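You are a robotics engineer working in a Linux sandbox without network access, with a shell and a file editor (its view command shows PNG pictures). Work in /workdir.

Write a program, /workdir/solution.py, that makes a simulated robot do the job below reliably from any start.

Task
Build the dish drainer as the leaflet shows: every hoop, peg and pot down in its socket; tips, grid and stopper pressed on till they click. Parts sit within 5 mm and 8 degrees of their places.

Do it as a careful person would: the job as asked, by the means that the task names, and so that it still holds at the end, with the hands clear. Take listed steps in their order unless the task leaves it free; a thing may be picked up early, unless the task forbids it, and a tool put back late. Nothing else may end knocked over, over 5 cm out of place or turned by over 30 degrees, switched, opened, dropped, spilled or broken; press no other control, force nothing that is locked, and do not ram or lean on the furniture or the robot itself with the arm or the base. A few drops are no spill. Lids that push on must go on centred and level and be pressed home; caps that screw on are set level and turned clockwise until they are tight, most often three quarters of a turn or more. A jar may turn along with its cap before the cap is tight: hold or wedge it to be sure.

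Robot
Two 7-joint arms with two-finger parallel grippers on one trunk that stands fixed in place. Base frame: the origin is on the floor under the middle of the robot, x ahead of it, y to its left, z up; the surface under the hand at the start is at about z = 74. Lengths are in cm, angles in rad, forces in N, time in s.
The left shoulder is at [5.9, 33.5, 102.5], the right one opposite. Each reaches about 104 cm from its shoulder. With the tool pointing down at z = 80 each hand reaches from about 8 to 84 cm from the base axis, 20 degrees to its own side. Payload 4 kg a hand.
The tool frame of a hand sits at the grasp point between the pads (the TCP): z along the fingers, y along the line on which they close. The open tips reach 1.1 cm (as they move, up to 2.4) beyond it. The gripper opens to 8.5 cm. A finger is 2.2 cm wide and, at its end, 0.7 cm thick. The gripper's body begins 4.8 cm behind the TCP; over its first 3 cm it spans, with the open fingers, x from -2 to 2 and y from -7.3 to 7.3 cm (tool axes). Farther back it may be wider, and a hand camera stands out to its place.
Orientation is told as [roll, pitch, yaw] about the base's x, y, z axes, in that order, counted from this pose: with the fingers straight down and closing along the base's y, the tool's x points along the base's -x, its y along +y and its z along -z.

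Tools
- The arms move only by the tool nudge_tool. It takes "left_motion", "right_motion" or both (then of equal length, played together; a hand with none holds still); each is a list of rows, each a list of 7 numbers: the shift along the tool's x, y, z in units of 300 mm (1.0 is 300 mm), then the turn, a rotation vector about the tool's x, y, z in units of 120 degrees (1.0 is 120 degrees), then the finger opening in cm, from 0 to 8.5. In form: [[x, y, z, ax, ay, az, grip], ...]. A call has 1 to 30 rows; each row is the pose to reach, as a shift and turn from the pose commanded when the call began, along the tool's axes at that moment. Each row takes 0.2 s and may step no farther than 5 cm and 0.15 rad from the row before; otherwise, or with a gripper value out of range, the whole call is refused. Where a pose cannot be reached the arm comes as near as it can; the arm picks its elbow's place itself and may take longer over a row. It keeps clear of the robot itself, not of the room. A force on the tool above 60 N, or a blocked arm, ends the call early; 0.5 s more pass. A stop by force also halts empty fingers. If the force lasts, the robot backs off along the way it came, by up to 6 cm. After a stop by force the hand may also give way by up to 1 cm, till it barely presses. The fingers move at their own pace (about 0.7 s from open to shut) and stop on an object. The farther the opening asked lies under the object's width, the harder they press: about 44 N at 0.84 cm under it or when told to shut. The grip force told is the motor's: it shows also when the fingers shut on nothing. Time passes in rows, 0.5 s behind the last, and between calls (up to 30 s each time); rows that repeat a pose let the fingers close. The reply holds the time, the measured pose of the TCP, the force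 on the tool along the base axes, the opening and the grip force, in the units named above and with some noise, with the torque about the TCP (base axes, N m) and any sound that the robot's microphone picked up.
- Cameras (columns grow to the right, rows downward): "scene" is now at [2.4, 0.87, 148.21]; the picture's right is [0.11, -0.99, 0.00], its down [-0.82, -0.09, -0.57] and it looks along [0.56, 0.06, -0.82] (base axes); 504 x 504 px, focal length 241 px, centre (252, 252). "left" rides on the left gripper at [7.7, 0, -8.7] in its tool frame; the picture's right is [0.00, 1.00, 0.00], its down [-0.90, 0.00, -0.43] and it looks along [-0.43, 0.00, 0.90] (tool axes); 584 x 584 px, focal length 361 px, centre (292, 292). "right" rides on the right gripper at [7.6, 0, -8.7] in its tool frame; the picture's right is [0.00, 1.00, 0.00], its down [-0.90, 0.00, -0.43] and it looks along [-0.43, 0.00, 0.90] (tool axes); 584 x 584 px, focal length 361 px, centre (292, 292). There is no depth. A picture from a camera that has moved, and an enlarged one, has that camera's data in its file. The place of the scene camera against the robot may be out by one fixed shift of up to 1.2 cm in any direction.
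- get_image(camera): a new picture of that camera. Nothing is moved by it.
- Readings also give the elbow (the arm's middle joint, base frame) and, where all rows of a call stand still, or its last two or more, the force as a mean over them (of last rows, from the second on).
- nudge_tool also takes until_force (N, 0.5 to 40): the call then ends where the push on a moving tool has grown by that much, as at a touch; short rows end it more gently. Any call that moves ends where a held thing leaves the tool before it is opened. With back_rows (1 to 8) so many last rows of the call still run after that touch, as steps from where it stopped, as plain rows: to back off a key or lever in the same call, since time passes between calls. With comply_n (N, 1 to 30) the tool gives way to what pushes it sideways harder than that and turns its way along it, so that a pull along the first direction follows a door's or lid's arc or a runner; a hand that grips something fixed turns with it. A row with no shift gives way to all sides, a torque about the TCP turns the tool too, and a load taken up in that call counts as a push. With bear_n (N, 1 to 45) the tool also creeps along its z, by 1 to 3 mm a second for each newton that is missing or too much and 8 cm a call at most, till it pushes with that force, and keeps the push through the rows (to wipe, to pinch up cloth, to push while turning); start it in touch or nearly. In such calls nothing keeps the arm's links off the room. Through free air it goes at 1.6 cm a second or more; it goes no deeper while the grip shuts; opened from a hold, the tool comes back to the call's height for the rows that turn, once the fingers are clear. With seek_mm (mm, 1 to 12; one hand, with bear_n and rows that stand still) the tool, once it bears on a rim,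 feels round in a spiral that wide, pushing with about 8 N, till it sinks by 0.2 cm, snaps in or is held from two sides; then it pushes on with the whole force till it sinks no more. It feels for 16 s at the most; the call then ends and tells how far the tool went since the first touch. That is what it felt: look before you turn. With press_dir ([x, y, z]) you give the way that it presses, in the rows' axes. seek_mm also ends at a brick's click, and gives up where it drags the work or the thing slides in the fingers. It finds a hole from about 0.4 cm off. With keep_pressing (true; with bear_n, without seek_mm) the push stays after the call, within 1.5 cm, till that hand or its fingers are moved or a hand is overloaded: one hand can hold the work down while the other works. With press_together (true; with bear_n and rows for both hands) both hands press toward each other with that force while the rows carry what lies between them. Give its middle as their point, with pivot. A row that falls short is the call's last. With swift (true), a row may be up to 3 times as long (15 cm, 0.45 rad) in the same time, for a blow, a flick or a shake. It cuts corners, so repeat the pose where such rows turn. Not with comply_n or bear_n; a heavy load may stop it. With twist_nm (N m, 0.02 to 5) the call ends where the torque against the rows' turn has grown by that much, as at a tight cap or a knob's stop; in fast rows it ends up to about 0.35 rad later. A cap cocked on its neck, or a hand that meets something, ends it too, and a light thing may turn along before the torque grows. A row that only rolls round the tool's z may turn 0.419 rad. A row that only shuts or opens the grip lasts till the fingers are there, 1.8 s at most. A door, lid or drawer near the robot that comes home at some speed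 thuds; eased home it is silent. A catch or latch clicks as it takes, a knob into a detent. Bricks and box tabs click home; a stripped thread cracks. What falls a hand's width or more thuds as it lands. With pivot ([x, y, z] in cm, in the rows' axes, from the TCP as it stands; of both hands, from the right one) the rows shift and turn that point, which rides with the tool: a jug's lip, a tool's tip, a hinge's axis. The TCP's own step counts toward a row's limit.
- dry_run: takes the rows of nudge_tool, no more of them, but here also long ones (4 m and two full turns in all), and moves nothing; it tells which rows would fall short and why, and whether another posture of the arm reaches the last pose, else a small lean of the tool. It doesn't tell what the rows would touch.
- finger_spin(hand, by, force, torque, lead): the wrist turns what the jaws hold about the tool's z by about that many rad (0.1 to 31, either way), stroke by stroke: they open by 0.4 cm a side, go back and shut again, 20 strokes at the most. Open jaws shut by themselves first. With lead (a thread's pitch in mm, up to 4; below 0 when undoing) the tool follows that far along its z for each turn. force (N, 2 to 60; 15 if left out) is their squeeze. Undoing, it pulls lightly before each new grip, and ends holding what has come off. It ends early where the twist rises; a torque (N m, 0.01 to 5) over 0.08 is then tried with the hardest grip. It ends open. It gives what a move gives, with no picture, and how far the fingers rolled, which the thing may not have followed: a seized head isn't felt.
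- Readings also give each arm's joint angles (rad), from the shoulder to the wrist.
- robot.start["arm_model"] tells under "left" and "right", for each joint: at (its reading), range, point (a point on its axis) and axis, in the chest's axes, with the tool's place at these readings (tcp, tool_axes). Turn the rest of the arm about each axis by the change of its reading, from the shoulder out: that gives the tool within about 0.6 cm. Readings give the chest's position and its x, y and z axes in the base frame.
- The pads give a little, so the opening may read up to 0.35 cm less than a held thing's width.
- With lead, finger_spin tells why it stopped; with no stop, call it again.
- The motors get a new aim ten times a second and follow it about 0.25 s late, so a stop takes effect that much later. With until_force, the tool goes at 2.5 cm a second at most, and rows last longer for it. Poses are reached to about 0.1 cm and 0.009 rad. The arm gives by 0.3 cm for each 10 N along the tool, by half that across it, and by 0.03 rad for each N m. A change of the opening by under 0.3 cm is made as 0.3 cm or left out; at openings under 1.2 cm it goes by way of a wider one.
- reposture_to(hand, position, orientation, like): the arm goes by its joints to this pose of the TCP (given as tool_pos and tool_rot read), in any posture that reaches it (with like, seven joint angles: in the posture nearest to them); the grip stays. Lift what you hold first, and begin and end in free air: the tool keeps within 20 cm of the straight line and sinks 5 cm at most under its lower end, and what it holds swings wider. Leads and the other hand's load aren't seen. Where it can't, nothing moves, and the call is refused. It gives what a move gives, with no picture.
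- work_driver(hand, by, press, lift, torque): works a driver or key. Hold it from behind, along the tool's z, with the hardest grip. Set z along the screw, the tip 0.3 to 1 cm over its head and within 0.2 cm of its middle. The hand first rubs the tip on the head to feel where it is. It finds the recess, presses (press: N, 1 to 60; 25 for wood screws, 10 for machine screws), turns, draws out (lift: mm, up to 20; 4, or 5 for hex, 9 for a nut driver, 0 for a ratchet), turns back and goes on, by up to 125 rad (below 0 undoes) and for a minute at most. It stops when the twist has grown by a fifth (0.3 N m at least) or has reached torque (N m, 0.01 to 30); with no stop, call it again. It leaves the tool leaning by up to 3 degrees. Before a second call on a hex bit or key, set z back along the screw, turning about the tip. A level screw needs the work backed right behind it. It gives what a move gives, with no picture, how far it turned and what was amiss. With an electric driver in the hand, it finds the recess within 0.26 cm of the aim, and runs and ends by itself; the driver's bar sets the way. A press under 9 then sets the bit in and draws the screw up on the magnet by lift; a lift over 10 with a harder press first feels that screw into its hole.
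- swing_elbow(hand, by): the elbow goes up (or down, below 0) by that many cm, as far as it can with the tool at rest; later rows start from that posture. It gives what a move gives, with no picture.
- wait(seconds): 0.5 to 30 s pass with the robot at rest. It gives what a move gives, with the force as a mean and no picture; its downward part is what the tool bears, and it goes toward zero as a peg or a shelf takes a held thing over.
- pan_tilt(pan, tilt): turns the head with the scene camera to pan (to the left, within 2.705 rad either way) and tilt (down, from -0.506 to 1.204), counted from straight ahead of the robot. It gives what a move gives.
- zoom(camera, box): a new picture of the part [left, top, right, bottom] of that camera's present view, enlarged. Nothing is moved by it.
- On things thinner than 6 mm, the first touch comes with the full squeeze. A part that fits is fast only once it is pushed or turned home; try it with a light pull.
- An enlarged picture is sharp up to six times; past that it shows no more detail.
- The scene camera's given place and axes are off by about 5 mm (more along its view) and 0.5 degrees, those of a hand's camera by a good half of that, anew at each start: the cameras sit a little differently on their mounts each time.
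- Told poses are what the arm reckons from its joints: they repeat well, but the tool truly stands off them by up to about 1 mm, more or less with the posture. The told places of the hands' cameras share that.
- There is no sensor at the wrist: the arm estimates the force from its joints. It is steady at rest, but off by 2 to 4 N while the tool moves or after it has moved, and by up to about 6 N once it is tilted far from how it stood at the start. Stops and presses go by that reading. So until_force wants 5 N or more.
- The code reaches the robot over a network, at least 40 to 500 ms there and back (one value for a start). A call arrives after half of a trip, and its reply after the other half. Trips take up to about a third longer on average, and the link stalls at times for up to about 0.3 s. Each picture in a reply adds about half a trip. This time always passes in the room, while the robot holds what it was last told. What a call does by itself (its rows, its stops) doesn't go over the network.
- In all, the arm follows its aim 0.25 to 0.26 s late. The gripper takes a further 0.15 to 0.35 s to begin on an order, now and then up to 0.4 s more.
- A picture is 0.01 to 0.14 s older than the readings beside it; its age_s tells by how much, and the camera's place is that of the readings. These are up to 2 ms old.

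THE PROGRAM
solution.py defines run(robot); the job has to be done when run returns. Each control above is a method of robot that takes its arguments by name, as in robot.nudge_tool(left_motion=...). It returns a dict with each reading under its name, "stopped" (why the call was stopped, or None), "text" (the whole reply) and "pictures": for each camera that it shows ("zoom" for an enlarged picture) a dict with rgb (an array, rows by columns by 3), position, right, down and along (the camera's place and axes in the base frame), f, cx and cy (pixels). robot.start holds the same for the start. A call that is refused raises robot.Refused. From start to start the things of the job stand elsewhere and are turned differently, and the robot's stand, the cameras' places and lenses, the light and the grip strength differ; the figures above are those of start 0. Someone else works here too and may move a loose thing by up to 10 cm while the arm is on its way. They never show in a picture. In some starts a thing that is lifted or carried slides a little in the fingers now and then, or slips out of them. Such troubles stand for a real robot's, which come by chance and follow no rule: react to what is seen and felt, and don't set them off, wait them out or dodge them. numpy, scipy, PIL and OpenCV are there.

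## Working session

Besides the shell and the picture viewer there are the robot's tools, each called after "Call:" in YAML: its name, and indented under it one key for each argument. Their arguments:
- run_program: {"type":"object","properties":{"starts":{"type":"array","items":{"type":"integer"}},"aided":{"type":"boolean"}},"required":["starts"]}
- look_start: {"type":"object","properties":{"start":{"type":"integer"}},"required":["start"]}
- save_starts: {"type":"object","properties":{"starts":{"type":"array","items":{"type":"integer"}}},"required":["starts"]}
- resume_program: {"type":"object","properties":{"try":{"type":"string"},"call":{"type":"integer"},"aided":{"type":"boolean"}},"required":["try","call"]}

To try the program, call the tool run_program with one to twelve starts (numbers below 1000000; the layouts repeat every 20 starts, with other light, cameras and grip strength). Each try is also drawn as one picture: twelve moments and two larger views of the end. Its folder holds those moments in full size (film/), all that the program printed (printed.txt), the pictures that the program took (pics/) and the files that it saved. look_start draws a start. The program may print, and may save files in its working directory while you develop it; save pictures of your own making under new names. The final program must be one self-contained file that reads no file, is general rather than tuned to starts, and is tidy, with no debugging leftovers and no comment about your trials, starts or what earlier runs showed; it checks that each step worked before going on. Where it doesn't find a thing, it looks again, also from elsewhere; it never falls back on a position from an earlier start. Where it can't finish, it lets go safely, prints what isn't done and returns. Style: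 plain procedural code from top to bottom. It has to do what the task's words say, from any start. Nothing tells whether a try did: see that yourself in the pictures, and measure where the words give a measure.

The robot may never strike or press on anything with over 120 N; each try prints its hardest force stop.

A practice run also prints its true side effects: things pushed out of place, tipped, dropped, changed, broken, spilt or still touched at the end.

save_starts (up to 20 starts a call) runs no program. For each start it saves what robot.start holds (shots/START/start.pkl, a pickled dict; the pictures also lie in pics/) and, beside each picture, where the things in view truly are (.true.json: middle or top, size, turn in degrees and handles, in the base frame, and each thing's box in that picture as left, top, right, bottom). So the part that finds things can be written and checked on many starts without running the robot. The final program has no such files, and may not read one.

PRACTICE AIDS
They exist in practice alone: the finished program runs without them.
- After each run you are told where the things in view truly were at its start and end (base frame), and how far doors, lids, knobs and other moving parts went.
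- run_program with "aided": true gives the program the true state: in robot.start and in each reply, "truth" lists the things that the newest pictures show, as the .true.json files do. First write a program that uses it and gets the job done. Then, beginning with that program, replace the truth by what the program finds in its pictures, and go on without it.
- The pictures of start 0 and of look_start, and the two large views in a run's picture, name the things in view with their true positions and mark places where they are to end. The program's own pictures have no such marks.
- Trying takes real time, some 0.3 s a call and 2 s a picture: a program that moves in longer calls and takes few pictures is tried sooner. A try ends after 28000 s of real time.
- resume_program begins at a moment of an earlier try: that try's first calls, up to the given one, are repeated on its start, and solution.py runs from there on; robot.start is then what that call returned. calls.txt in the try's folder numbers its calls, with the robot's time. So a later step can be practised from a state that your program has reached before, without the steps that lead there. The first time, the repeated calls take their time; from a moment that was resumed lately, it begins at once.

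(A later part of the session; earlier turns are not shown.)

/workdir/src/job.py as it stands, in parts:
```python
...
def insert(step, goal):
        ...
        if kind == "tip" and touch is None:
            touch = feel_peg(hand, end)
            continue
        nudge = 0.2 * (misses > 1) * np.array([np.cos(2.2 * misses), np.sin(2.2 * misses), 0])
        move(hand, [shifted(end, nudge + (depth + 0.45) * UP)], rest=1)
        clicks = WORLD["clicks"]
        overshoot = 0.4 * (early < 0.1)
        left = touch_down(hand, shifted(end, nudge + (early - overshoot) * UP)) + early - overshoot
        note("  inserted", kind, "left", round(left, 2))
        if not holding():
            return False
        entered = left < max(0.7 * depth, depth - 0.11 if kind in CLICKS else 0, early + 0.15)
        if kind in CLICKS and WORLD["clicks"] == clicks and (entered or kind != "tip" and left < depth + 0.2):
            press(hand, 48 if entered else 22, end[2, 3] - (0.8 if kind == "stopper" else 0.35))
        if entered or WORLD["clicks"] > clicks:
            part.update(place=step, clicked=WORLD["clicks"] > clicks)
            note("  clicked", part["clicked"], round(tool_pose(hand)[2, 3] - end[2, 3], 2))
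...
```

```bash
cd /workdir && cat src/head.py src/motion.py src/plan.py
```

```text
"""Builds the dish drainer in the order of its leaflet. Lengths are in cm, angles in rad, forces in N."""

import contextlib
import functools
import itertools
import re

import cv2
import numpy as np
from scipy.optimize import least_squares
from scipy.spatial.transform import Rotation

WORLD = {}
SIDE = {"left": 1, "right": -1}
TABLE = 74.0
FINGERS_DOWN = np.diag([-1.0, 1.0, -1.0])
CUBE = np.array(list(itertools.product((-1.0, 1.0), repeat=3)))
UP = np.array([0.0, 0.0, 1.0])
SHOULDER = {hand: np.array([6.0, 33.5 * side, 102.5]) for hand, side in SIDE.items()}
UPPER_ARM, FOREARM, WRIST = 42.1, 31.4, 31.0
ELBOW_UP_POSTURE = [-0.5, 0.25, 0.35, 1.6, -0.1, 1.3, 0.55]

# The base, with x towards its pot rings. A socket is (middle of its top, inner and outer radius of its top).
BASE_HALF = np.array([16.5, 12.0])
BASE_FLOOR = 0.7
SOCKETS = {("hoop", k, side): (np.array([-13.8 + 3.5 * k, 4.0 + 4.5 * side, 2.6]), 0.66, 0.87)
           for k in range(6) for side in (-1, 1)}
SOCKETS.update({("peg", k): (np.array([-12.5 + 7.5 * k, -7.8, 2.6]), 0.79, 1.015) for k in range(3)})
SOCKETS[("drain",)] = (np.array([11.7, -8.5, 1.63]), 1.02, 1.35)
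SOCKETS[("ring", 0)] = (np.array([11.7, 6.8, 2.37]), 2.88, 3.14)
SOCKETS[("ring", 1)] = (np.array([11.7, -1.2, 2.37]), 2.88, 3.14)

# The boards that hold the hoops and the pegs, with x away from the robot. A holder is (x, y, radius).
BOARD_HALF = np.array([16.0, 12.0])
BOARD_TOP = 0.8
HOOP_HOLDERS = [(x, y, 0.75) for x in (-12, -3, 3, 12) for y in (-7.5, 0, 7.5)]
PEG_HOLDERS = [(x, 0, 0.85) for x in (-11.5, -5.33, 0.85)]
LEAFLET_LEAN = np.eye(4)
LEAFLET_LEAN[:3, :3] = Rotation.from_rotvec([0, 0.52, 0]).as_matrix()

# Each kind of part: how many there are, its colour, and the tilts in degrees at which it can lie at rest.
COUNTS = {"stopper": 1, "tall hoop": 3, "low hoop": 3, "peg": 3, "tip": 3, "cutlery pot": 1, "grid": 1, "brush pot": 1}
COLOUR = {"stopper": "black", "tall hoop": "white", "low hoop": "teal", "peg": "white", "tip": "orange",
          "cutlery pot": "white", "grid": "teal", "brush pot": "teal"}
RESTS = {"stopper": (0, 53, 113, 180), "tall hoop": (0, 90), "low hoop": (0, 90), "peg": (0, 90),
         "tip": (0, 90, 135, 180), "cutlery pot": (0, 90, 180), "grid": (0,), "brush pot": (0, 90, 180)}
SEARCH_ORDER = [("low hoop", "standing"), ("tall hoop", "standing"), ("cutlery pot", "resting"), ("peg", "standing")]
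SEARCH_ORDER += [(kind, "resting") for kind in ("brush pot", "grid", "tip", "stopper", "low hoop", "tall hoop", "peg")]
# A match above this leaves no doubt about a part of the colour.
SURE = {"white": 0.68, "black": 0.75, "teal": 0.75, "orange": 0.8}
# The opening of a hollow part: (its height, the way it faces along the axis, inner and outer radius of its rim).
MOUTH = {"tip": (0.0, -1, 0.55, 1.05), "cutlery pot": (9.8, 1, 2.35, 2.65), "brush pot": (6.6, 1, 2.35, 2.65)}

# The leaflet's steps, in order: where each part's foot ends on the base, and how deep each kind goes in.
SEATS = {("stopper", 0): (11.7, -8.5, 0.78)}
SEATS.update({("tall hoop", k): (-13.8 + 3.5 * k, 4.0, 0.7) for k in range(3)})
SEATS.update({("low hoop", k): (-3.3 + 3.5 * k, 4.0, 0.7) for k in range(3)})
SEATS.update({("peg", k): (-12.5 + 7.5 * k, -7.8, 0.7) for k in range(3)})
SEATS.update({("tip", k): (-12.5 + 7.5 * k, -7.8, 10.7) for k in range(3)})
SEATS.update({("cutlery pot", 0): (11.7, 6.8, 0.7), ("grid", 0): (11.7, 6.8, 9.65), ("brush pot", 0): (11.7, -1.2, 0.7)})
DEPTH = {"stopper": 0.85, "tall hoop": 1.9, "low hoop": 1.9, "peg": 1.9, "tip": 0.8,
         "cutlery pot": 1.67, "grid": 0.85, "brush pot": 1.67}
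CARRIER = {"tip": "peg", "grid": "cutlery pot"}
CLICKS = ("stopper", "tip", "grid")
# Where the pads take a part: (its width, the stretch of its height that has this width, the heights to aim at).
GRIPS = {"stopper": (1.56, (1.6, 2.55), (2.0, 2.35)), "tall hoop": (1.2, (2.0, 9.0), (7.0,)),
         "low hoop": (1.2, (2.0, 5.7), (4.4,)), "peg": (1.44, (2.0, 10.0), (8.8, 7.3)),
         "tip": (2.1, (0.0, 1.35), (0.7,)), "cutlery pot": (5.3, (0.2, 9.8), (8.6, 7.2)),
         "grid": (6.0, (0.0, 1.25), (0.65,)), "brush pot": (5.3, (0.2, 6.6), (5.4, 4.2))}
# The most that a part may lean when it is let go and still fall upright.
RIGHTS_ITSELF = {"stopper": 10, "tip": 30, "cutlery pot": 0, "grid": 55, "brush pot": 0}


# ---------------------------------------------------------------- geometry

def unit(v):
    v = np.asarray(v, float)
    return v / (np.linalg.norm(v, axis=-1, keepdims=True) + 1e-12)


def turn(vector):
    """Rotation matrix of a rotation vector."""
    return cv2.Rodrigues(np.asarray(vector, float).reshape(3, 1))[0]


def turn_vector(matrix):
    return Rotation.from_matrix(matrix).as_rotvec()


def pose(position=(0, 0, 0), rotation=None):
    result = np.eye(4)
    result[:3, 3] = position
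    if rotation is not None:
        result[:3, :3] = rotation
    return result


def inverse(frame):
    return pose(-frame[:3, :3].T @ frame[:3, 3], frame[:3, :3].T)


def apply(frame, points):
    return np.asarray(points, float) @ frame[:3, :3].T + frame[:3, 3]


def shifted(frame, shift):
    return pose(frame[:3, 3] + shift, frame[:3, :3])


def yawed(angle):
    return turn([0, 0, angle])


def pointing_down(yaw, pitch=0.0, roll=0.0):
    return Rotation.from_euler("xyz", [roll, pitch, yaw]).as_matrix() @ FINGERS_DOWN


def gap_between(a, b):
    """Distance and angle between two poses."""
    cosine = (np.trace(a[:3, :3].T @ b[:3, :3]) - 1) / 2
    return np.linalg.norm(a[:3, 3] - b[:3, 3]), np.arccos(np.clip(cosine, -1, 1))


def blend(a, b, share):
    spin = turn_vector(a[:3, :3].T @ b[:3, :3])
    return pose(a[:3, 3] + share * (b[:3, 3] - a[:3, 3]), a[:3, :3] @ turn(share * spin))


def subdivide(start, waypoints, step, angle):
    poses = []
    for goal in waypoints:
        distance, swing = gap_between(start, goal)
        count = int(np.ceil(max(distance / step, swing / angle) - 0.001))
        poses += [blend(start, goal, k / count) for k in range(1, count + 1)]
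        start = goal
    return poses


# ---------------------------------------------------------------- arms

def order(control, **arguments):
    """Calls a control of the robot, keeps its readings and counts the clicks that it heard."""
    reply = getattr(WORLD["robot"], control)(**arguments)
    if "left_tool_pos" in reply:
        WORLD["reading"] = reply
    WORLD["clicks"] += sum(line.startswith("heard") and ("snap" in line or "click" in line)
                           for line in reply["text"].splitlines())
    return reply


def reading(hand, name):
    return np.array(WORLD["reading"][hand + "_" + name], float)[()]


def tool_pose(hand):
    roll, pitch, yaw = reading(hand, "tool_rot")
    return pose(reading(hand, "tool_pos") + WORLD["offset"][hand], pointing_down(yaw, pitch, roll))


def rows_to(hand, poses):
    origin = inverse(WORLD["aim"][hand])
    return [[*map(float, local[:3, 3] / 30), *map(float, turn_vector(local[:3, :3]) / np.radians(120)),
             WORLD["opening"][hand]] for local in (origin @ goal for goal in poses)]


def move(hand, waypoints, opening=None, step=4.0, rest=0, pressing=False, **options):
    """Takes the tool through the waypoints. Returns why it stopped early, if it did."""
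    if opening is not None:
        WORLD["opening"][hand] = float(np.clip(opening, 0, 8.5))
    poses = subdivide(WORLD["aim"][hand], waypoints, step, 0.14) or waypoints[-1:]
    poses += poses[-1:] * rest
    while poses:
        count = next((n for n, goal in enumerate(poses[:30]) if gap_between(WORLD["aim"][hand], goal)[1] > 2.9), 30)
        batch, poses = poses[:count], poses[count:]
        reply = order("nudge_tool", **{hand + "_motion": rows_to(hand, batch)}, **options)
        distance, swing = gap_between(batch[-1], tool_pose(hand))
        trace(hand, batch[-1], reply, options)
        if reply["stopped"] or not pressing and (distance > 0.6 or swing > 0.04):
            WORLD["aim"][hand] = tool_pose(hand)
            return reply["stopped"] or "fell short"
        WORLD["aim"][hand] = blend(batch[-1], tool_pose(hand), 0.0 if pressing else 0.25)
    return None


def set_fingers(hand, opening):
    move(hand, [WORLD["aim"][hand]], opening, rest=1)
    return float(reading(hand, "opening"))


def take_over(robot):
    WORLD.clear()
    WORLD.update(robot=robot, reading=robot.start, base=None, parts=[], boards={}, leaflet=None, grey={}, clicks=0,
                 held=None, busy=None, shunned=[], ghosts=[], unexplored=True, ends=(-80.0, 80.0))
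    WORLD["given up"] = set()
    WORLD["offset"] = {camera: np.zeros(3) for camera in ("scene", *SIDE)}
    WORLD["aim"] = {hand: tool_pose(hand) for hand in SIDE}
    WORLD["opening"] = {hand: 8.5 for hand in SIDE}


# ---------------------------------------------------------------- reach and room

def high_elbow(hand, wrist):
    """Where the elbow is when it stands highest."""
    span = np.clip(np.linalg.norm(wrist - SHOULDER[hand], axis=-1, keepdims=True), 12, UPPER_ARM + FOREARM - 0.01)
    way = unit(wrist - SHOULDER[hand])
    along = (UPPER_ARM ** 2 - FOREARM ** 2 + span ** 2) / (2 * span)
    return SHOULDER[hand] + along * way + np.sqrt(UPPER_ARM ** 2 - along ** 2) * unit(UP - way * way[..., 2:])


def wrapped(angle):
    return (angle + np.pi) % (2 * np.pi) - np.pi


def swing_and_twist(hand, tools):
    """The tool's lean as a rotation vector, the wrist's bearing from the shoulder, and the twist counted from it."""
    axis = tools[..., :3, 2]
    out = tools[..., :3, 3] - WRIST * axis - SHOULDER[hand]
    bearing = np.arctan2(out[..., 1], out[..., 0])
    swing = unit(np.cross(axis, UP)) * np.arccos(np.clip(-axis[..., 2:], -1, 1))
    across = tools[..., :3, 0] + (axis - UP) * tools[..., 2:3, 0] / (1.001 - axis[..., 2:])
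    return swing, bearing, wrapped(np.arctan2(across[..., 1], across[..., 0]) - bearing + 0.3 * SIDE[hand])


def side_room(points):
    """How far the points are from the table's ends, beyond which there may be a wall."""
    return np.minimum(points[..., 1] - WORLD["ends"][0], WORLD["ends"][1] - points[..., 1])


def strain(hand, tools, lift=3.0):
    """How awkward each tool pose is for the arm, also when raised by the lift; infinite if it is out of reach."""
    axis = tools[..., :3, 2]
    wrist = tools[..., :3, 3] - WRIST * axis
    out = wrist - SHOULDER[hand]
    span = np.linalg.norm(out, axis=-1)
    stretch, longest = (np.maximum(span, np.linalg.norm(out + rise * UP, axis=-1)) for rise in (3, lift))
    overhead = np.linalg.norm(out + (lift - UPPER_ARM) * UP, axis=-1)
    forearm = unit(wrist - high_elbow(hand, wrist))
    bend = np.arccos(np.clip((forearm * axis).sum(-1), -1, 1))
    roll = np.arccos(np.clip((unit(np.cross(forearm, axis)) * unit(np.cross(UP, out))).sum(-1), -1, 1))
    _, bearing, twist = swing_and_twist(hand, tools)
    ramps = [(longest, 66, 71.5), (span, 37, 29), (bend, 1.7, 2.0), (bend, 0.45, 0.0), (roll, 1.5, 2.8),
             (np.abs(twist), 1.7, 2.6), (overhead, 38, 28), (-SIDE[hand] * bearing, 0.6, 1.2), (out[..., 0], 22, 12),
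             (side_room(wrist), 26, 15)]
    beyond = ((stretch > 71.5) | (span < 29) | (bend > 2.0) | (np.abs(twist) > 2.6) | (out[..., 0] < 12)
              | (side_room(wrist) < 15))
    return np.where(beyond, np.inf, 2 * sum(ramp(*limits) ** 2 for limits in ramps))


@functools.lru_cache(None)
def hand_points(opening, coarse=False):
    """Points on the gripper, and the room that each of them needs."""
    clouds = []
    for frame, half, radius in gripper_solids(opening):
        spacing = max(radius, 0.5) * 0.7 if coarse and radius else 30 if coarse else 0.6 - 0.08 * min(frame[2, 3], 0)
        clouds.append(apply(frame, surface_points(half, radius, spacing)))
    points = np.concatenate(clouds)
    return points, np.interp(-points[:, 2], [2, 8, 25], [0.1, 0.5, 1.2])


def obstacles(hand, leave_out=None):
    """All that the hand has to keep off."""
    other = next(name for name in SIDE if name != hand)
    idle = parking(other)
    solids = scene_solids(leave_out) + robot_solids(other, idle, 8.5, high_elbow(other, apply(idle, [0, 0, -WRIST])))
    solids.append(block([-10, -40, TABLE], [13, 40, 110]))
    solids += [block([-50, end - 4 * np.sign(end), TABLE], [200, 2 * end, 200]) for end in WORLD["ends"]]
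    if WORLD["unexplored"]:
        solids.append(block([-50, -150, TABLE], [200, 150, TABLE + 15]))
    return packed(solids)


def room(pack, tool, points, needs):
    """The least room to spare between points that ride with the tool and the obstacles."""
    near = distances(pack, apply(tool, [[0, 0, z] for z in (8, 0, -8, -16, -24, -32)])).min(1) < 15
    if not near.any():
        return 3.0
    return (distances([column[near] for column in pack], apply(tool, points)) - needs).min()


def moving_points(hand, opening):
    """The gripper's points together with those of what it holds."""
    points, needs = hand_points(round(opening, 1))
    if WORLD["held"] is None or WORLD["held"]["hand"] != hand:
        return points, needs
    load = apply(WORLD["held"]["in_hand"], SURFACE[WORLD["held"]["part"]["kind"]])
    return np.r_[points, load], np.r_[needs, np.full(len(load), 0.3)]


# ---------------------------------------------------------------- travelling

def parking(hand):
    y = np.clip(63 * SIDE[hand], WORLD["ends"][0] + 19, WORLD["ends"][1] - 19)
    return pose([35, y, 103], pointing_down(np.pi + 0.3 * SIDE[hand]))


def within_reach(hand, tool):
    """The pose, moved level as far as the arm needs to reach it and to stay off the walls."""
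    out = apply(tool, [0, 0, -WRIST]) - SHOULDER[hand]
    radius = np.hypot(out[0], out[1])
    least = np.sqrt(max(29 ** 2 - out[2] ** 2, 30 ** 2 - (out[2] - UPPER_ARM) ** 2, 1))
    most = np.sqrt(max(71.5 ** 2 - out[2] ** 2, 1))
    shift = out[:2] * (np.clip(radius, least, most) / radius - 1)
    y = SHOULDER[hand][1] + out[1]
    shift[1] = np.clip(y + shift[1], WORLD["ends"][0] + 14, WORLD["ends"][1] - 14) - y
    return shifted(tool, [*shift, 0])


def raised(hand, tool, rise):
    return within_reach(hand, shifted(tool, rise * UP)) if rise > 0 else tool


def crossing(hand, start, goal):
    """Poses from start to goal that twist the wrist the way round that its joint allows."""
    ends = []
    for tool in (start, goal):
        swing, bearing, twist = swing_and_twist(hand, tool)
        ends.append(np.r_[tool[:3, 3], swing, bearing + twist - 0.3 * SIDE[hand] + np.pi])
    change = ends[1] - ends[0]
    count = int(max(np.linalg.norm(change[:3]) / 4.6, (np.linalg.norm(change[3:6]) + abs(change[6])) / 0.135)) + 1
    between = [pose(v[:3], turn(v[3:6]) @ pointing_down(v[6])) for v in np.linspace(*ends, count + 1)[1:-1]]
    return [within_reach(hand, tool) for tool in between] + [goal]


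def route(hand, start, goal, opening):
    """Waypoints to the goal: straight if there is room, or else over the top at the lowest level that has room."""
    held = WORLD["held"]
    pack = obstacles(hand, held and held["part"])
< truncated lines 328-397 >
...s(reading(hand, "joint angles") - ELBOW_UP_POSTURE).max() > 1.5:
            straighten(hand)
    if WORLD["busy"] == hand:
        WORLD["busy"] = None


def straighten(hand):
    here = WORLD["aim"][hand]
    move(hand, [raised(hand, here, 108 - here[2, 3])])
    goal = parking(hand)
    note("  straighten", hand, reading(hand, "joint angles"))
    with contextlib.suppress(WORLD["robot"].Refused):
        order("reposture_to", hand=hand, position=goal[:3, 3].tolist(), like=ELBOW_UP_POSTURE,
              orientation=Rotation.from_matrix(goal[:3, :3] @ FINGERS_DOWN).as_euler("xyz").tolist())
    WORLD["aim"][hand] = tool_pose(hand)


def shunned(hand, tools):
    """An extra cost for poses like those that did not work before."""
    cost = np.zeros(tools.shape[:-2])
    for failed_hand, failed in WORLD["shunned"]:
        alike = (tools[..., :3, :3] * failed[:3, :3]).sum((-1, -2)) > 1 + 2 * np.cos(0.4)
        cost += 3.0 * (failed_hand == hand) * alike * (np.linalg.norm(tools[..., :3, 3] - failed[:3, 3], axis=-1) < 4)
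    return cost


def effort(hand, tools):
    """A small cost for going to each pose from where the arm is."""
    twists = [swing_and_twist(hand, frames)[2] for frames in (tools, WORLD["aim"][hand])]
    across = ramp(-SIDE[hand] * tools[..., 1, 3], 0, 25)
    return 0.12 * np.abs(twists[0] - twists[1]) + 0.4 * (WORLD["busy"] not in (None, hand)) + across


# ---------------------------------------------------------------- looking

def look_at(point, half, distance, earlier=(), hands=tuple(SIDE), slant=0.55, twist=None):
    """Takes a hand camera to where it sees the point anew, and returns its picture of the box round it."""
    leans = [np.zeros(3)] + [yawed(k * np.pi / 4) @ [lean, 0, 0] for k in range(8) for lean in (0.3, 0.6)]
    rotations = [turn(lean) @ pointing_down(k * np.pi / 8) for lean in leans for k in range(16)]
    choices = []
    for hand in hands:
        tools = np.array([viewing_pose(hand, point, distance, rotation, -0.12) for rotation in rotations])
        rays = unit((tools @ WORLD["camera_place"][hand])[:, :3, 3] - point)
        costs = strain(hand, tools) + effort(hand, tools) + shunned(hand, tools) + 0.8 * (1 + tools[:, 2, 2])
        costs += 6 * (np.arccos(rays[:, 2]) - slant) ** 2
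        if twist is not None:
            costs += 4 * (swing_and_twist(hand, tools)[2] - twist) ** 2
        for picture in earlier:
            costs += 3 * ramp(np.arccos(np.clip(rays @ unit(eye(picture)[:3, 3] - point), -1, 1)), 1.4 * slant, 0) ** 2
        pack = obstacles(hand)
        near = np.asarray(point) + 0.3 * CUBE * np.minimum(half, 4)
        sights = packed([solid for solid in scene_solids() if distances(packed([solid]), [point]).min() > 1.5])
        for n in np.argsort(costs)[:40]:
            if costs[n] < min([cost for cost, _, _ in choices], default=50):
                camera = (tools[n] @ WORLD["camera_place"][hand])[:3, 3]
                hidden = 1 - in_sight(camera, near, sights).mean()
                tight = room(pack, tools[n], *moving_points(hand, 8.5)) < 1.5
                choices.append((costs[n] + 3 * hidden + 100 * tight, hand, tools[n]))
    cost, hand, tool = min(choices, key=lambda choice: choice[0], default=(np.inf, None, None))
    if cost > 50:
        return look_at(point, half, distance + 8, earlier, hands, slant, twist) if distance < 50 else None
    if not travel(hand, tool):
        WORLD["shunned"].append((hand, tool))
    return snapshot(hand, box_round(point, half))


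# ---------------------------------------------------------------- choosing grasps

def pinches(kind, bar, stretch, heights, angles, sideways, depths):
    """Yields tool poses that pinch a stretch of the bar's z axis, with their angle to it and a cost for a poor bite."""
    width, length = GRIPS[kind][0], stretch[1] - stretch[0]
    reach, gripper = finger_length(width), packed(gripper_solids(width + 0.3))
    axis = np.linspace([0, 0, stretch[0]], [0, 0, stretch[1]], 80)
    for height, angle, across, depth in itertools.product(heights, np.radians(angles), sideways, depths):
        rotation = pointing_down(0, angle)
        tool = pose([0, 0, height] - rotation @ [across, 0, reach - depth], rotation)
        x, _, z = apply(inverse(tool), axis).T
        bite = length * np.mean((np.abs(x) < 1.0) * (z > reach - 3.6) * ramp(reach - z, 0.1, 0.5))
        if bite > 0.3 and distances(gripper, apply(inverse(bar @ tool), SURFACE[kind])).min() > 0.1:
            cost = 2.5 * ramp(bite, min(0.65 * length, 2.0), 0.3) + 0.6 * abs(across) + 0.2 * (height != heights[0])
            yield bar @ tool, angle, cost


@functools.lru_cache(None)
def holds(kind):
    """The ways to hold a part: the tool's pose in the part's frame, its angle to the part's axis, and a cost.

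    Holds that only serve to move the part to a better place are given the angle pi."""
    width, stretch, heights = GRIPS[kind]
    stems = [pose([0, y, 0]) for y in ((-4.5, 4.5) if "hoop" in kind else (0,))]
    found = [(tool, angle, cost + 3 * ("hoop" in kind)) for stem in stems for tool, angle, cost in pinches(
        kind, stem, stretch, heights, range(-170, 181, 10), (0, -0.35, 0.35, -0.7, 0.7), (0.3, 0.45, 0.6, 1.0))]
    spare = {"stopper": [(pose(), (0, 0.85), (0.3,))], "peg": [(pose(), stretch, (2.8, 4.5, 6))]}.get(kind, [])
    if "hoop" in kind:
        for angle, depth in itertools.product(np.radians(range(-40, 41, 10)), (0.3, 0.6, 0.9, 1.6)):
            rotation = yawed(np.pi / 2) @ pointing_down(0, angle)
            tool = pose([0, 0, HEIGHT[kind] - 0.6] - rotation[:, 2] * (finger_length(width) - depth), rotation)
            found.append((tool, angle, 1.5 * ramp(depth, 1.6, 0.0) ** 2))
        top = frame_along([0, 0, HEIGHT[kind] - 0.6], [0, 1, 0])
        for roll in [pose(rotation=yawed(k * np.pi / 6)) for k in range(12)]:
            spare += [(stems[0] @ roll, stretch, np.linspace(2.4, stretch[1] - 0.3, 4)), (top @ roll, (-2.6, 2.6), (0, 2))]
    for bar, stretch, heights in spare:
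        found += [(tool, np.pi, cost + 3 + 3 * abs(bar[0, 0] * bar[0, 1])) for tool, _, cost in pinches(
            kind, bar, stretch, heights, range(-180, 180, 15), (0,), (0.15, 0.4, 0.9))]
    return [np.array(column) for column in zip(*found)]


def spins(kind, frame):
    """The frames that describe the same placing of the part."""
    if "hoop" in kind:
        return np.array([frame, frame @ pose(rotation=yawed(np.pi))])
    level = frame_along(frame[:3, 3], frame[:3, 2])
    return np.array([level @ pose(rotation=yawed(k * np.pi / 12)) for k in range(24)])


def floor_room(tools, opening):
    """The room between the floor and the gripper, once its fingers have closed a little from this opening."""
    points, needs = hand_points(round(max(opening - 1, 0), 1), True)
    slopes = np.array_split(tools[..., 2, :3].reshape(-1, 3), tools.size // 20000 + 1)
    reach = np.concatenate([(batch @ points.T - needs).min(-1) for batch in slopes]).reshape(tools.shape[:-2])
    return tools[..., 2, 3] + reach - floor_height(tools[..., :3, 3] + 1.5 * tools[..., :3, 2])


def crowding(spare):
    return np.where(spare < 0, np.inf, 2 * ramp(spare, 0.45, 0) ** 2)


def roomiest(pack, tools, costs, opening, limit):
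    """The cheapest of these poses, counting how tight it is to come down to each. Returns (cost, index)."""
    body = hand_points(round(opening, 1))
    floor = crowding(floor_room(tools, opening))
    best = (limit, None)
    for n in np.argsort(costs + floor):
        if costs[n] + floor[n] >= best[0] - 0.05 or WORLD["patience"] <= 0:
            break
        tight = floor[n]
        for rise in (0, 1.5, 3.5, 6, 9):
            WORLD["patience"] -= 1
            tight = max(tight, crowding(room(pack, shifted(tools[n], rise * UP), *body) - 0.03 * rise))
            if costs[n] + tight >= best[0]:
                break
        best = min(best, (costs[n] + tight, n), key=lambda choice: choice[0])
    return best


def lookout(hand, grasp):
    """Where the hand waits before a grasp, with the part in its camera's view."""
    return raised(hand, shifted(grasp, -8 * grasp[:3, 2]), 2)


def open_for(kind):
    """The opening at which the fingers pass by the part on both sides."""
    return 1.0 + (2.8 if kind == "stopper" else GRIPS[kind][0])


def plan_transfer(part, goals, goal_costs, angle_costs, limit):
    """The easiest way to take the part and bring it to one of the goals, or None if none costs less than the limit."""
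    kind = part["kind"]
    grips, _, hold_costs = holds(kind)
    release = GRIPS[kind][0] + 0.6
    grasps = spins(kind, part["pose"])[None] @ grips[:, None]
    floor = crowding(floor_room(grasps, open_for(kind)))
    options, best = [], None
    for hand in SIDE:
        costs = strain(hand, grasps, 11) + effort(hand, grasps) + shunned(hand, grasps) + 6 * grasps[..., 2, 1] ** 2
        costs += (hold_costs + angle_costs)[:, None]
        pack = obstacles(hand, part)
        options += [(bound, hand, n, costs[n], pack) for n, bound in enumerate((costs + floor).min(1)) if bound < limit]
    WORLD["patience"] = 6000
    for bound, hand, n, costs, pack in sorted(options, key=lambda option: option[0]):
        if bound + goal_costs.min() >= limit - 0.05:
            break
        ends = goals @ grips[n]
        end_costs = strain(hand, ends, 11) + shunned(hand, ends) + goal_costs
        least = (end_costs + crowding(floor_room(ends, release))).min()
        taking, i = roomiest(pack, grasps[n], costs, open_for(kind), limit - least) if bound + least < limit else (0, None)
        if i is not None:
            end_costs += 0.1 * np.abs(swing_and_twist(hand, ends)[2] - swing_and_twist(hand, grasps[n, i])[2])
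            giving, j = roomiest(pack, ends, end_costs, release, limit - taking)
            if j is not None:
                limit = taking + giving
                best = dict(hand=hand, hold=grips[n], grasp=grasps[n, i], goal=goals[j], end=ends[j], cost=limit)
    return best


def plan_release(goals, goal_costs):
    """The best of the goals for the part as it now sits in the hand, or None."""
    hand, part, in_hand = (WORLD["held"][key] for key in ("hand", "part", "in_hand"))
    ends = goals @ inverse(in_hand)
    WORLD["patience"] = 2000
    costs = strain(hand, ends, 6) + effort(hand, ends) + shunned(hand, ends) + goal_costs
    n = roomiest(obstacles(hand, part), ends, costs, GRIPS[part["kind"]][0] + 0.6, 30)[1]
    return None if n is None else goals[n]


def part_at(step):
    return next((part for part in WORLD["parts"] if part["place"] == step), None)


def seat_pose(step):
    """Where the part of this step has to end: on the base, or on the part that carries it."""
    kind, k = step
    carrier = part_at((CARRIER.get(kind), k))
    if carrier is None:
        return WORLD["base"] @ pose(SEATS[step])
    return carrier["pose"] @ pose([0, 0, SEATS[step][2] - BASE_FLOOR])


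def seat_goals(step):
    """The poses at which a part may be let go in its seat, and their costs. Some drop the last bit by themselves."""
    seats = spins(step[0], seat_pose(step))
    early = (0.0,) if step[0] in CLICKS else (0.0, 0.4, 0.8, 1.2)
    return np.array([shifted(seat, rise * UP) for rise in early for seat in seats]), 1.0 * np.repeat(early, len(seats))


def free_spots(part):
    """A few clear places on the table, easy to reach and not far from the part."""
    grid = level_grid(np.arange(24.0, 75, 2), np.arange(-70.0, 70, 2), TABLE).reshape(-1, 3)
    solids = [solid for solid in scene_solids(part) if solid[1][0] < 100]
    space = np.minimum.reduce([distances(packed(solids), grid + 0.5 * UP).min(0),
                               table_margin(grid, 1) + 2, table_margin(grid) - 1])
    radius = np.min([np.linalg.norm((grid - shoulder)[:, :2], axis=1) for shoulder in SHOULDER.values()], 0)
    costs = 4 * ramp(space, 12, 4) ** 2 + np.abs(radius - 48) / 10 + np.linalg.norm(grid - part["pose"][:3, 3], axis=1) / 30
    costs[space < 4] = np.inf
    spots = []
    while len(spots) < 2 and costs.min() < np.inf:
        spots.append(grid[costs.argmin()])
        costs[np.linalg.norm(grid - spots[-1], axis=1) < 10] = np.inf
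    return spots


def plan_seating(part, step, limit):
    """The easiest way to take the part and bring it to its seat, holding it as straight as may be."""
    angles = np.abs(holds(part["kind"])[1])
    steepest, weight = (0.9, 5.0) if part["kind"] in CLICKS else (1.6, 1.3)
    slants = np.where(angles > steepest, np.inf, 0.4 * (angles > 0) + weight * angles ** 2)
    return plan_transfer(part, *seat_goals(step), slants, limit)


def table_goals(part, step):
    """The poses at which the part may be let go on clear table, the cheaper the easier it is to seat from there."""
    kind, lying, tilt = part["kind"], part["pose"], np.degrees(tilt_of(part["pose"]))
    leans = [(lean, lean / 20) for lean in range(0, RIGHTS_ITSELF.get(kind, -1) + 1, 5 if kind == "grid" else 10)]
    leans += [(rest + off, 3 + rest / 45 + abs(off) / 20 + 3 * (rest > tilt - 20))
              for rest in RESTS[kind] if rest > 0 for off in (0, -15, 15) if rest + off <= 180]
    goals, costs, easiest = [pose()], [np.inf], 15
    for spot, heading in itertools.product(free_spots(part), np.arange(12) * np.pi / 6):
        outwards = unit((spot - SHOULDER["left" if spot[1] > 0 else "right"]) * [1, 1, 0])
        onwards = 2 * abs(yawed(heading)[:, 0] @ outwards)
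        if kind not in RIGHTS_ITSELF:
            part["pose"] = resting(kind, yawed(heading) @ turn([0, np.pi / 2, 0]), spot, TABLE)
            way = plan_seating(part, step, easiest + 1.5)
            onwards = 20 if way is None else way["cost"]
            easiest, part["pose"] = min(easiest, onwards), lying
        for (lean, cost), spin in itertools.product(leans, (0, np.pi)):
            goals.append(resting(kind, yawed(heading) @ turn([0, np.radians(lean), 0]) @ yawed(spin), spot, TABLE + 0.15))
            costs.append(cost + onwards * (lean > RIGHTS_ITSELF.get(kind, -1)))
    return np.array(goals), np.array(costs) - min(costs)


def choose_way(part, step, detours):
    """A way straight to the seat if there is an easy one, or else by way of the table. Returns it, or None."""
    kind, upright = part["kind"], tilt_of(part["pose"]) < 0.75
    settled = stands_in_holder(kind, part["pose"]) or detours > (3 if kind in RIGHTS_ITSELF else 0) or upright and detours
    easy = 20 if settled else 4.5 if kind in RIGHTS_ITSELF else 7 if kind == "peg" else 10.5
    spots = None
    for _ in range(8):
        way = plan_seating(part, step, easy) if upright or kind not in RIGHTS_ITSELF else None
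        spots = spots or way is None and table_goals(part, step)
        detour = None if way else plan_transfer(part, *spots, 0.0, 25)
        way = way or detour or plan_seating(part, step, 20)
        if way is None or reachable(way["hand"], way):
            return way and dict(way, detour=detour is not None)
    return None
```

```bash
cd /workdir && cat drop.py src/debug.py && cat lg.sh && ls runs | tail -12
```

```text
DROPS = dict(rng=None, plan={}, count=DROPCOUNT, salt=DROPSALT, kinds=DROPKINDS)
CAP = 2300
_order, _install = order, install
def install(step):
    if DROPS['rng'] is None:
        rng = DROPS['rng'] = np.random.default_rng([DROPS['salt'], int(WORLD['robot'].start['pictures']['scene']['rgb'].sum())])
        steps = [s for s in SEATS if s[0] in DROPS['kinds'] or not DROPS['kinds']]
        DROPS['plan'] = {steps[n]: rng.uniform(0, 1) for n in rng.permutation(len(steps))[:DROPS['count']]}
    DROPS['step'], DROPS['run'] = step, 0.0
    return _install(step)
def order(control, **arguments):
    held = WORLD['held']; share = DROPS['plan'].get(DROPS.get('step'))
    if control == 'nudge_tool' and held and share is not None and 'until_force' not in arguments and arguments[held['hand'] + '_motion'][0][6] == 0:
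        key = held['hand'] + '_motion'; rows = arguments[key]
        if DROPS['run'] == 0: DROPS['length'] = 14 + np.linalg.norm((seat_pose(DROPS['step']) - held['part']['pose'])[:2, 3])
        path = DROPS['run'] + 1e-6 + np.cumsum(np.linalg.norm(np.diff(np.r_[[[0, 0, 0]], np.array(rows)[:, :3]], axis=0), axis=1)) * 30
        DROPS['run'] = path[-1]
        if path[-1] > 1 + share * DROPS['length']:
            n = int(np.argmax(path > 1 + share * DROPS['length'])); del DROPS['plan'][DROPS['step']]
            _order(control, **{key: rows[:n + 1]})
            _order(control, **{key: [[0] * 6 + [GRIPS[held['part']['kind']][0] + 1.7]] * 2})
            reply = _order(control, **{key: [[0] * 7] * 2})
            note('FORCED DROP', held['part']['kind']); reply['stopped'] = 'the held thing left the tool'
            return reply
    return _order(control, **arguments)


import pickle, os, sys
np.set_printoptions(suppress=True, linewidth=200, precision=2)
LOG = sys.stdout if os.environ.get('OFFLINE') else open('log.txt', 'w')
COUNT = [0]
CAP = 1700
def note(*a):
    print(*a, file=LOG); LOG.flush()
def trace(hand, goal, r, options):
    if WORLD['held']: TOUCHED.add(WORLD['held']['part']['kind'])
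    t = tool_pose(hand)
    extra = [l[:60] for l in r['text'].split('\n') if not l.startswith(('left_', 'right_', 'chest', 'head', 'time', 'left joints', 'right joints', 'stop'))]
    note(' .', r['time_s'], hand[0], t[:3, 3], 'e', t[:3, 3] - goal[:3, 3], (turn_vector(t[:3, :3] @ goal[:3, :3].T) * 1000).round(), 'F', r[hand + '_ft_force'], 'op', r[hand + '_opening'], 'q', reading(hand, 'joint angles'), options or '', (r['stopped'] or '')[11:75], extra or '')
def keep(picture, reply):
    COUNT[0] += 1
    picture['n'] = COUNT[0]
    picture['truth'] = reply.get('truth')
    pickle.dump({k: v for k, v in picture.items() if k not in ('light', 'likeness', 'colour')}, open('p%03d.pkl' % COUNT[0], 'wb'))
    return picture
DEBUG = bool(os.environ.get('DEBUG'))

NAMES={'drain stopper':'stopper','glass peg':'peg','peg tip':'tip','cutlery grid':'grid'}
TRUTH=[]
def truth_gap(kind, frame):
    m = middle_of(kind, frame)
    ts = [t for t in TRUTH if NAMES.get(t['name'], t['name']) == kind]
    if not ts: return ''
    t = min(ts, key=lambda t: np.linalg.norm(t['centre'] - m))
    return 'T %s tilt %.0f/%s' % (m - t['centre'], np.degrees(tilt_of(frame)), t['tilt'])
_keep = keep
def keep(picture, reply):
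    if reply.get('truth'):
        new = reply['truth']
        if WORLD['held']: TOUCHED.add(WORLD['held']['part']['kind'])
        watch(new)
        if WORLD.get('truth_time', -9) > WORLD['reading']['time_s'] - 1.5:
            new = new + [o for o in TRUTH if not any(o['name'] == t['name'] and np.allclose(o['centre'], t['centre'], atol=0.4) for t in new)]
        TRUTH[:] = new
        WORLD['truth_time'] = WORLD['reading']['time_s']
    note('PIC', COUNT[0] + 1, picture['camera'])
    picture['tools'] = {hand: tool_pose(hand) for hand in SIDE}
    if WORLD['reading']['time_s'] > CAP and not WORLD.get('capped'):
        WORLD['capped'] = True; note('CAPPED'); summary(); raise SystemExit
    picture['world'] = {k: WORLD.get(k) for k in ('base', 'mount', 'grey', 'boards', 'leaflet', 'offset', 'ends')}
    picture['world']['parts'] = [{k: v for k, v in p.items() if k != 'pictures'} for p in WORLD['parts']]
    picture['world']['held'] = WORLD['held'] and (WORLD['held']['hand'], WORLD['held']['part']['kind'], WORLD['held']['in_hand'])
    return _keep(picture, reply)
def summary():
    robot = WORLD['robot']; T = []
    if WORLD['base'] is not None and 'truth' in robot.start:
        for pts in ([[-17, -13, 0], [17, 13, 12]], [[9, -11, 0], [14, -6, 3]]):
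            snapshot('scene', apply(WORLD['base'], box_round(np.mean(pts, 0), np.ptp(pts, axis=0) / 2)))
        base = next((t for t in TRUTH if t['name'] == 'drainer base'), None)
        bad = []
        if base:
            B = pose([*base['centre'][:2], 74], yawed(np.radians(base['yaw'])))
            B = min([B, B @ pose(rotation=yawed(np.pi))], key=lambda f: gap_between(f, WORLD['base'])[1])
            for step, xyz in SEATS.items():
                c = middle_of(step[0], B @ pose(xyz)); ts = [t for t in TRUTH if NAMES.get(t['name'], t['name']) == step[0]]
                if not ts:
                    if step[0] != 'stopper': bad.append((step, 'unseen'))
                    continue
                t = min(ts, key=lambda t: np.linalg.norm(t['centre'] - c)); d = t['centre'] - c
                if np.hypot(*d[:2]) > 0.4 or abs(d[2]) > 0.2 or t['tilt'] > 4: bad.append((step, d.round(1).tolist(), t['tilt']))
        note('RESULT', 'OK' if base and not bad else 'BAD', bad, 'unclicked', [p['place'] for p in WORLD['parts'] if p['place'] and p['kind'] in CLICKS and not p['clicked']])
    note('END', WORLD['reading']['time_s'], COUNT[0], 'pictures')


SEEN = []
def watch(new):
    """logs loose things that jump while no hand was near them"""
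    for t in new:
        c = np.array(t['centre']); old = [o for o in SEEN if o['name'] == t['name']]
        if any(np.linalg.norm(o['centre'] - c) < 1.5 for o in old): continue
        full = len(old) >= COUNTS.get(NAMES.get(t['name'], t['name']), 1)
        if full and not any(kind == NAMES.get(t['name'], t['name']) for kind in TOUCHED): note('MOVED', t['name'], c, [o['centre'] for o in old][:3])
        SEEN.append(dict(name=t['name'], centre=c))
TOUCHED = set()
def relative_truth(part, carrier, estimate):
    near = lambda name, p: min([t for t in TRUTH if t['name'] == name] or [dict(centre=[0, 0, 0], tilt=-1)], key=lambda t: np.linalg.norm(t['centre'] - middle_of(p['kind'], p['pose'])))
    a, b = near('peg tip', part), near('glass peg', carrier)
    return estimate - (np.array(a['centre']) - b['centre'] - [0, 0, 5.54]), a['tilt'], b['tilt']
#!/bin/bash
# lg.sh RUN 'from-regex' NLINES [extra-exclude]
awk -v p="$2" '$0~p{f=1} f' runs/$1/log.txt | grep -vE "^ \.|anchor${4:+|$4}" | awk '/^PIC/{printf "[%s%s]",$2,substr($3,1,1);next}{print}' | sed 's/  */ /g; s/array//g; s/np.float64//g' | head -$3 | cut -c1-170
017_start7
018_start18
019_start18
019_start40
019_start41
019_start44
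019_start48
019_start49
019_start54
019_start55
019_start59
019_start7
```

```bash
cd /workdir && awk '/^def route/{f=1} /^def straighten/{f=0} f' src/plan.py
```

```text
def route(hand, start, goal, opening):
    """Waypoints to the goal: straight if there is room, or else over the top at the lowest level that has room."""
    held = WORLD["held"]
    pack = obstacles(hand, held and held["part"])
    body = moving_points(hand, opening)
    wanted = min(1.5, room(pack, start, *body) - 0.1, room(pack, goal, *body) - 0.1)
    best = (-np.inf, None)
    for level in [0, *np.arange(min(start[2, 3], goal[2, 3]) + 2.5, 116, 2.5)]:
        first, last = (raised(hand, tool, level - tool[2, 3]) for tool in (start, goal))
        middle = [first] + crossing(hand, first, last)
        spare = min(room(pack, tool, *body) for tool in [first] + subdivide(first, middle, 2.4, 0.14))
        if spare > best[0] + 0.1:
            best = (spare, middle + [goal])
        if spare > (1.5 if level else max(wanted, 0.0)):
            return middle + [goal]
    return best[1]


def engage(hand):
    """Makes this the working hand; only one is over the table at a time."""
    if WORLD["busy"] not in (None, hand):
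        park(WORLD["busy"])
    WORLD["busy"] = hand


def reachable(hand, way):
    """Asks the arm whether it can go from where it is to the grasp and on to where the part is let go."""
    engage(hand)
    here, grasp, end = WORLD["aim"][hand], way["grasp"], way["end"]
    stops = [here, lookout(hand, grasp), grasp, raised(hand, grasp, 10), raised(hand, end, 10), end]
    keys = [key for a, b in zip(stops, stops[1:]) for key in crossing(hand, a, b)[::-6][::-1]]
    try:
        text = order("dry_run", **{hand + "_motion": rows_to(hand, keys[:30])})["text"]
    except WORLD["robot"].Refused:
        return True
    short = re.search(r"fall short: rows? (\d+)", text)
    if short:
        note("  dry run:", text[:170], len(keys))
        early = int(short.group(1)) <= next(n for n, key in enumerate(keys) if key is stops[3]) + 1
        WORLD["shunned"].append((hand, grasp if early else end))
    return not short


def raise_elbow(hand):
    """Swings the elbow back up if it has sagged to one side."""
    gap = high_elbow(hand, apply(tool_pose(hand), [0, 0, -WRIST])) - reading(hand, "elbow")
    if np.linalg.norm(gap) > 10 and gap[2] > 0.5:
        with contextlib.suppress(WORLD["robot"].Refused):
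            t = WORLD["reading"]["time_s"]; r = order("swing_elbow", hand=hand, by=float(gap[2] + 1))
            note("  elbow", hand, gap, high_elbow(hand, apply(tool_pose(hand), [0, 0, -WRIST])) - reading(hand, "elbow"), round(r["time_s"] - t, 1), (tool_pose(hand) - WORLD["aim"][hand])[:3, 3], r["stopped"] or "")


def travel(hand, goal, opening=None):
    """Takes the hand to the goal, round all that is known. Returns whether it got there."""
    engage(hand)
    opening = WORLD["opening"][hand] if opening is None else opening
    waypoints = route(hand, WORLD["aim"][hand], goal, max(opening, reading(hand, "opening")))
    if opening > WORLD["opening"][hand] + 0.3 and gap_between(WORLD["aim"][hand], waypoints[0])[0] > 1:
        move(hand, waypoints[:1], step=4.8)
    poses = subdivide(WORLD["aim"][hand], waypoints, 4.8 if WORLD["held"] is None else 3.5, 0.14) + [goal]
    legs = np.array_split(poses, len(poses) // 14 + 1)
    for leg in legs:
        if len(poses) > 5:
            raise_elbow(hand)
        if move(hand, list(leg), opening, step=4.8, rest=leg is legs[-1]):
            break
    distance, swing = gap_between(goal, tool_pose(hand))
    return distance < 0.5 and swing < 0.04


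def park(hand):
    """Takes the hand out of the way, and puts its arm back into its usual posture if it has lost that."""
    if gap_between(tool_pose(hand), parking(hand))[0] > 1:
        if not travel(hand, parking(hand)) or np.abs(reading(hand, "joint angles") - ELBOW_UP_POSTURE).max() > 1.5:
            straighten(hand)
    if WORLD["busy"] == hand:
        WORLD["busy"] = None
```

```bash
cd /workdir && for r in 54 41 44 49 55 7; do echo "#### $r"; grep -E "felt|as shown|inserted tip|inserted peg|inserted grid|inserted stopper|clicked|pressed" runs/019_start$r/log.txt | sed 's/  */ /g; s/array//g; s/np.float64//g' | tr '\n' ';' | sed 's/ inserted //g; s/ clicked False[^;]*;//g; s/ clicked True/C/g' | cut -c1-1100; echo; done
```

```text
#### 54
stopper left 0.41;C -0.32;peg left 0.11;peg left 0.06;peg left 0.03; felt 0.06; as shown [-0.02 0.02 -0.01] T (([ 0.06, -0.15, -0. ]), 3, 0);tip left 0.57;C -0.05; felt -0.01; as shown [-0.03 0.04 0.03] T (([-0.04, 0.01, 0.06]), 0, 0);tip left 0.57;C 0.01; felt -0.02; as shown [-0.02 0.03 0.03] T (([-0. , 0.06, 0.07]), 1, 0);tip left 0.65;C -0.06;grid left 0.12; pressed grid True -0.01;RESULT OK [] unclicked [];

#### 41
stopper left 0.13;C -0.15; pressed low hoop False 1.01; pressed low hoop False 0.04;peg left -0.05;peg left 0.01;peg left -0.0; felt -0.07; as shown [-0.01 -0.03 0.05] T (([-0.08, -0.07, 0.11]), 0, 0);tip left 0.65;C -0.03; felt -0.02; as shown [-0.03 -0.01 0.02] T (([-0.04, -0.06, 0.02]), 0, 0);tip left 0.65;C -0.03; felt -0.0; as shown [-0. -0.03 0.03] T (([-0.11, -0.01, 0.02]), 0, 0);tip left 0.58;C -0.01;grid left 0.09; pressed grid True -0.08;RESULT OK [] unclicked [];

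#### 44
stopper left 0.66;C -0.1;peg left 1.58;peg left -0.02;peg left -0.01;peg left -0.01; felt -0.05; as shown [-0.05 0.01 0.08] T (([-0.19, -0.01, 0.1 ]), 1, 0);tip left 0.61;C -0.07; felt -0.03; as shown [-0.03 -0.08 0.04] T (([-0.08, 0.02, 0.06]), 1, 0);tip left 0.59;C -0.03; felt 0.0; as shown [-0.09 -0.03 0.03] T (([-0.02, 0.01, 0.06]), 0, 0);tip left 0.54;C -0.0;grid left 0.66;C 0.08;RESULT OK [] unclicked [];

#### 49
stopper left 0.1;C -0.05;peg left -0.04;peg left -0.05;peg left 0.03; felt -0.0; as shown [-0.01 -0.03 0.01] T (([ 0.02, -0.03, 0.05]), 1, 0);tip left 0.64;C -0.05; felt -0.03; as shown [0.06 0.07 0.07] T (([ 0.04, -0.06, 0.07]), 0, 0);tip left 0.67;C -0.08; felt -0.01; as shown [-0.11 0.06 0.06] T (([-0.21, 0.08, 0.04]), 1, 0);tip left 0.61;C -0.06;grid left 0.06; pressed grid True -0.03;RESULT OK [] unclicked [];

#### 55
stopper left 0.44;C -0.06;peg left -0.04;peg left 0.01;peg left -0.01; felt -0.07; as shown [0.03 0.05 0.1 ] T (([ 0.03, -0.02, 0.14]), 0, 0);tip left 0.63;C 0.03; felt 0.01; as shown [-0. 0.04 0.02] T (([-0.1 , 0.03, 0.03]), 1, 0);tip left 0.59;C -0.01; felt -0.17; as shown [ 0.01 -0.02 0.18] T (([-0.07, -0.2 , 0.05]), 0, 0);tip left 0.59;C -0.05;grid left 0.05; pressed grid True -0.02;RESULT OK [] unclicked [];

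#### 7
stopper left 0.17;C 0.01;peg left -0.0;peg left 0.12;peg left 1.63;peg left 0.03; felt 0.07; as shown [ 0.01 -0.03 0.01] T (([-0.02, -0. , 0.1 ]), 1, 0);tip left 0.64;C -0.09; felt 0.05; as shown [ 0. 0.02 -0.01] T (([ 0.08, -0.06, 0.11]), 0, 0);tip left 0.65;C -0.01; felt 0.01; as shown [ 0. -0.07 -0.01] T (([-0.03, -0.08, 0.04]), 0, 0);tip left 0.58;C -0.03;RESULT BAD [(('cutlery pot', 0), [-106.6, -31.9, -76.9], 90), (('grid', 0), [-6.5, -30.6, -8.9], 0)] unclicked [];
```

```bash
cd /workdir && ./lg.sh 019_start7 "FORCED DROP peg" 40 "elbow|correction"; grep -n "heard" runs/019_start7/log.txt | cut -c1-260 | grep -v snap | head
```

```text
FORCED DROP peg
LOST peg [ 46.62 -30. 81.72]
== ('peg', 0) 1 393.6
hunt peg [ 46.62 -30. 81.72]
MOVED cutlery pot [-41.6 -39.8 2.7] [([ 42.7, -37.3, 79.7])]
[66s][67s][68s][69s][70s][71s][72s][73s][74s][75s]base [0.09, 0.32] 5
 gone cutlery pot [ 42.68 -37.34 79.7 ] 0.06
 fit cutlery pot 0.18 [28.75 32.98 76.65] 90
 fit cutlery pot 0.39 [53.86 78.88 76.65] 90
 fit cutlery pot 0.3 [56.71 82.86 76.65] 90
 fit cutlery pot 0.15 [31.48 34.86 76.65] 90
 fit cutlery pot 0.24 [31.62 49.41 76.65] 90
 fit cutlery pot 0.39 [29.76 50.75 78.9 ] 180
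 fit peg 0.17 [28.39 31.31 80.2 ] 0
 fit peg 0.18 [31.07 34.54 80.2 ] 0
 fit peg 0.19 [30.34 32.51 80.2 ] 0
 fit peg 0.35 [31.34 58.07 80.2 ] 0
 fit peg 0.39 [30.34 56.11 80.2 ] 0
 fit peg 0.13 [30.35 43.47 80.2 ] 0
 fit peg 0.31 [52.9 82.51 74.72] 90
 fit peg 0.31 [57.17 83.85 74.72] 90
 fit peg 0.35 [34.93 49.63 74.72] 90
 fit peg 0.2 [31.9 35.19 74.72] 90
 fit peg 0.36 [34.92 53.25 74.72] 90
 fit peg 0.17 [28.39 31.31 80.2 ] 0
[76l][77l][78s]examined peg [0.14, 0.17, 0.18, 0.12, 0.12] [30.48 31.53 80.2 ] 0 T [-22.32 61.63 -0. ] tilt 0/0
[79l][80l][81s]examined peg [0.14, 0.21, 0.21, 0.15, 0.25] [31.3 36.28 78.57] 144 T [-21.5 66.38 -1.63] tilt 144/0
[82r][83r][84l][85l][86s]examined peg [0.16, 0.19, 0.16, 0.18, 0.18] [34.62 52.54 74.72] 90 T [-18.18 82.64 -5.48] tilt 90/0
[87l][88l][89s]examined peg [0.23, 0.22, 0.2, 0.2, 0.21] [34.52 52.51 74.72] 90 T [-18.28 82.61 -5.48] tilt 90/0
[90l][91l][92l][93l][94s]examined peg [0.1, 0.08, 0.12, 0.21, 0.08] [33.57 61.27 78.7 ] 147 T [-19.23 91.37 -1.5 ] tilt 147/0
[95l][96l][97s]examined peg [0.22, 0.23, 0.21, 0.23, 0.23] [34.3 58.57 74.72] 90 T [-18.5 88.67 -5.48] tilt 90/0
[98r][99r][100l][101l][102s]examined peg [0.17, 0.19, 0.21, 0.19, 0.2] [34.69 51.67 74.72] 90 T [-18.11 81.77 -5.48] tilt 90/0
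[103l][104l][105s]examined peg [0.21, 0.21, 0.21, 0.22, 0.23] [76.49 62.89 78.21] 43 T [17.49 92.99 -1.99] tilt 43/0
[106l][107l][108l][109l][110s]examined peg [0.23, 0.23, 0.24, 0.13, 0.16] [34.45 43.74 74.72] 90 T [-18.35 73.84 -5.48] tilt 90/0
[111l][112l][113s]examined peg [0.21, 0.21, 0.2, 0.23, 0.18] [34.26 48.44 74.72] 90 T [-18.54 78.54 -5.48] tilt 90/0
[114r][115r][116r][117r][118s]examined peg [0.25, 0.27, 0.01, 0.37, 0.21] [49.39 0.07 78.35] 52 T [ 5.09 2.37 -10.95] tilt 52/28
[119r][120r][121s]examined peg [0.15, 0.16, 0.29, 0.3, 0.31] [44.36 -3.17 77.65] 129 T [ -6.54 4.53 -12.95] tilt 129/32
[122l][123l][124s]examined peg [0.22, 0.18, 0.2, 0.18, 0.22] [32.31 57.63 78.67] 146 T [-20.49 87.73 -1.53] tilt 146/0
[125l][126l][127l][128l][129s]examined peg [0.33, 0.32, 0.31, 0.08, 0.2] [46.33 6.36 75.42] 90 T [-6.47 36.46 -4.78] tilt 90/0
[130l][131l][132s]examined peg [0.19, 0.41, 0.41, 0.41, 0.42] [53.18 84.55 74.72] 90 T [ 0.38 114.65 -5.48] tilt 90/0
295: . 397.0 r [ 34.96 -63.08 102.92] e [-0.04 -0.08 -0.08] [ 3.  1. -2.] F [0.3, -0.1, 1.4] op 1.4 q [-0.22  0.34  0.82  1.59 -0.25  1.32  0.77]   ['heard: thud, thud']
472: . 676.3 r [ 50.76 -32.63  94.49] e [ 0.05 -0.02  0.02] [ 3. -1. -4.] F [1.0, 0.5, 2.6] op 2.43 q [-0.21  0.33 -0.01  1.88 -0.43  0.81  1.35]   ['heard: thud']
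```

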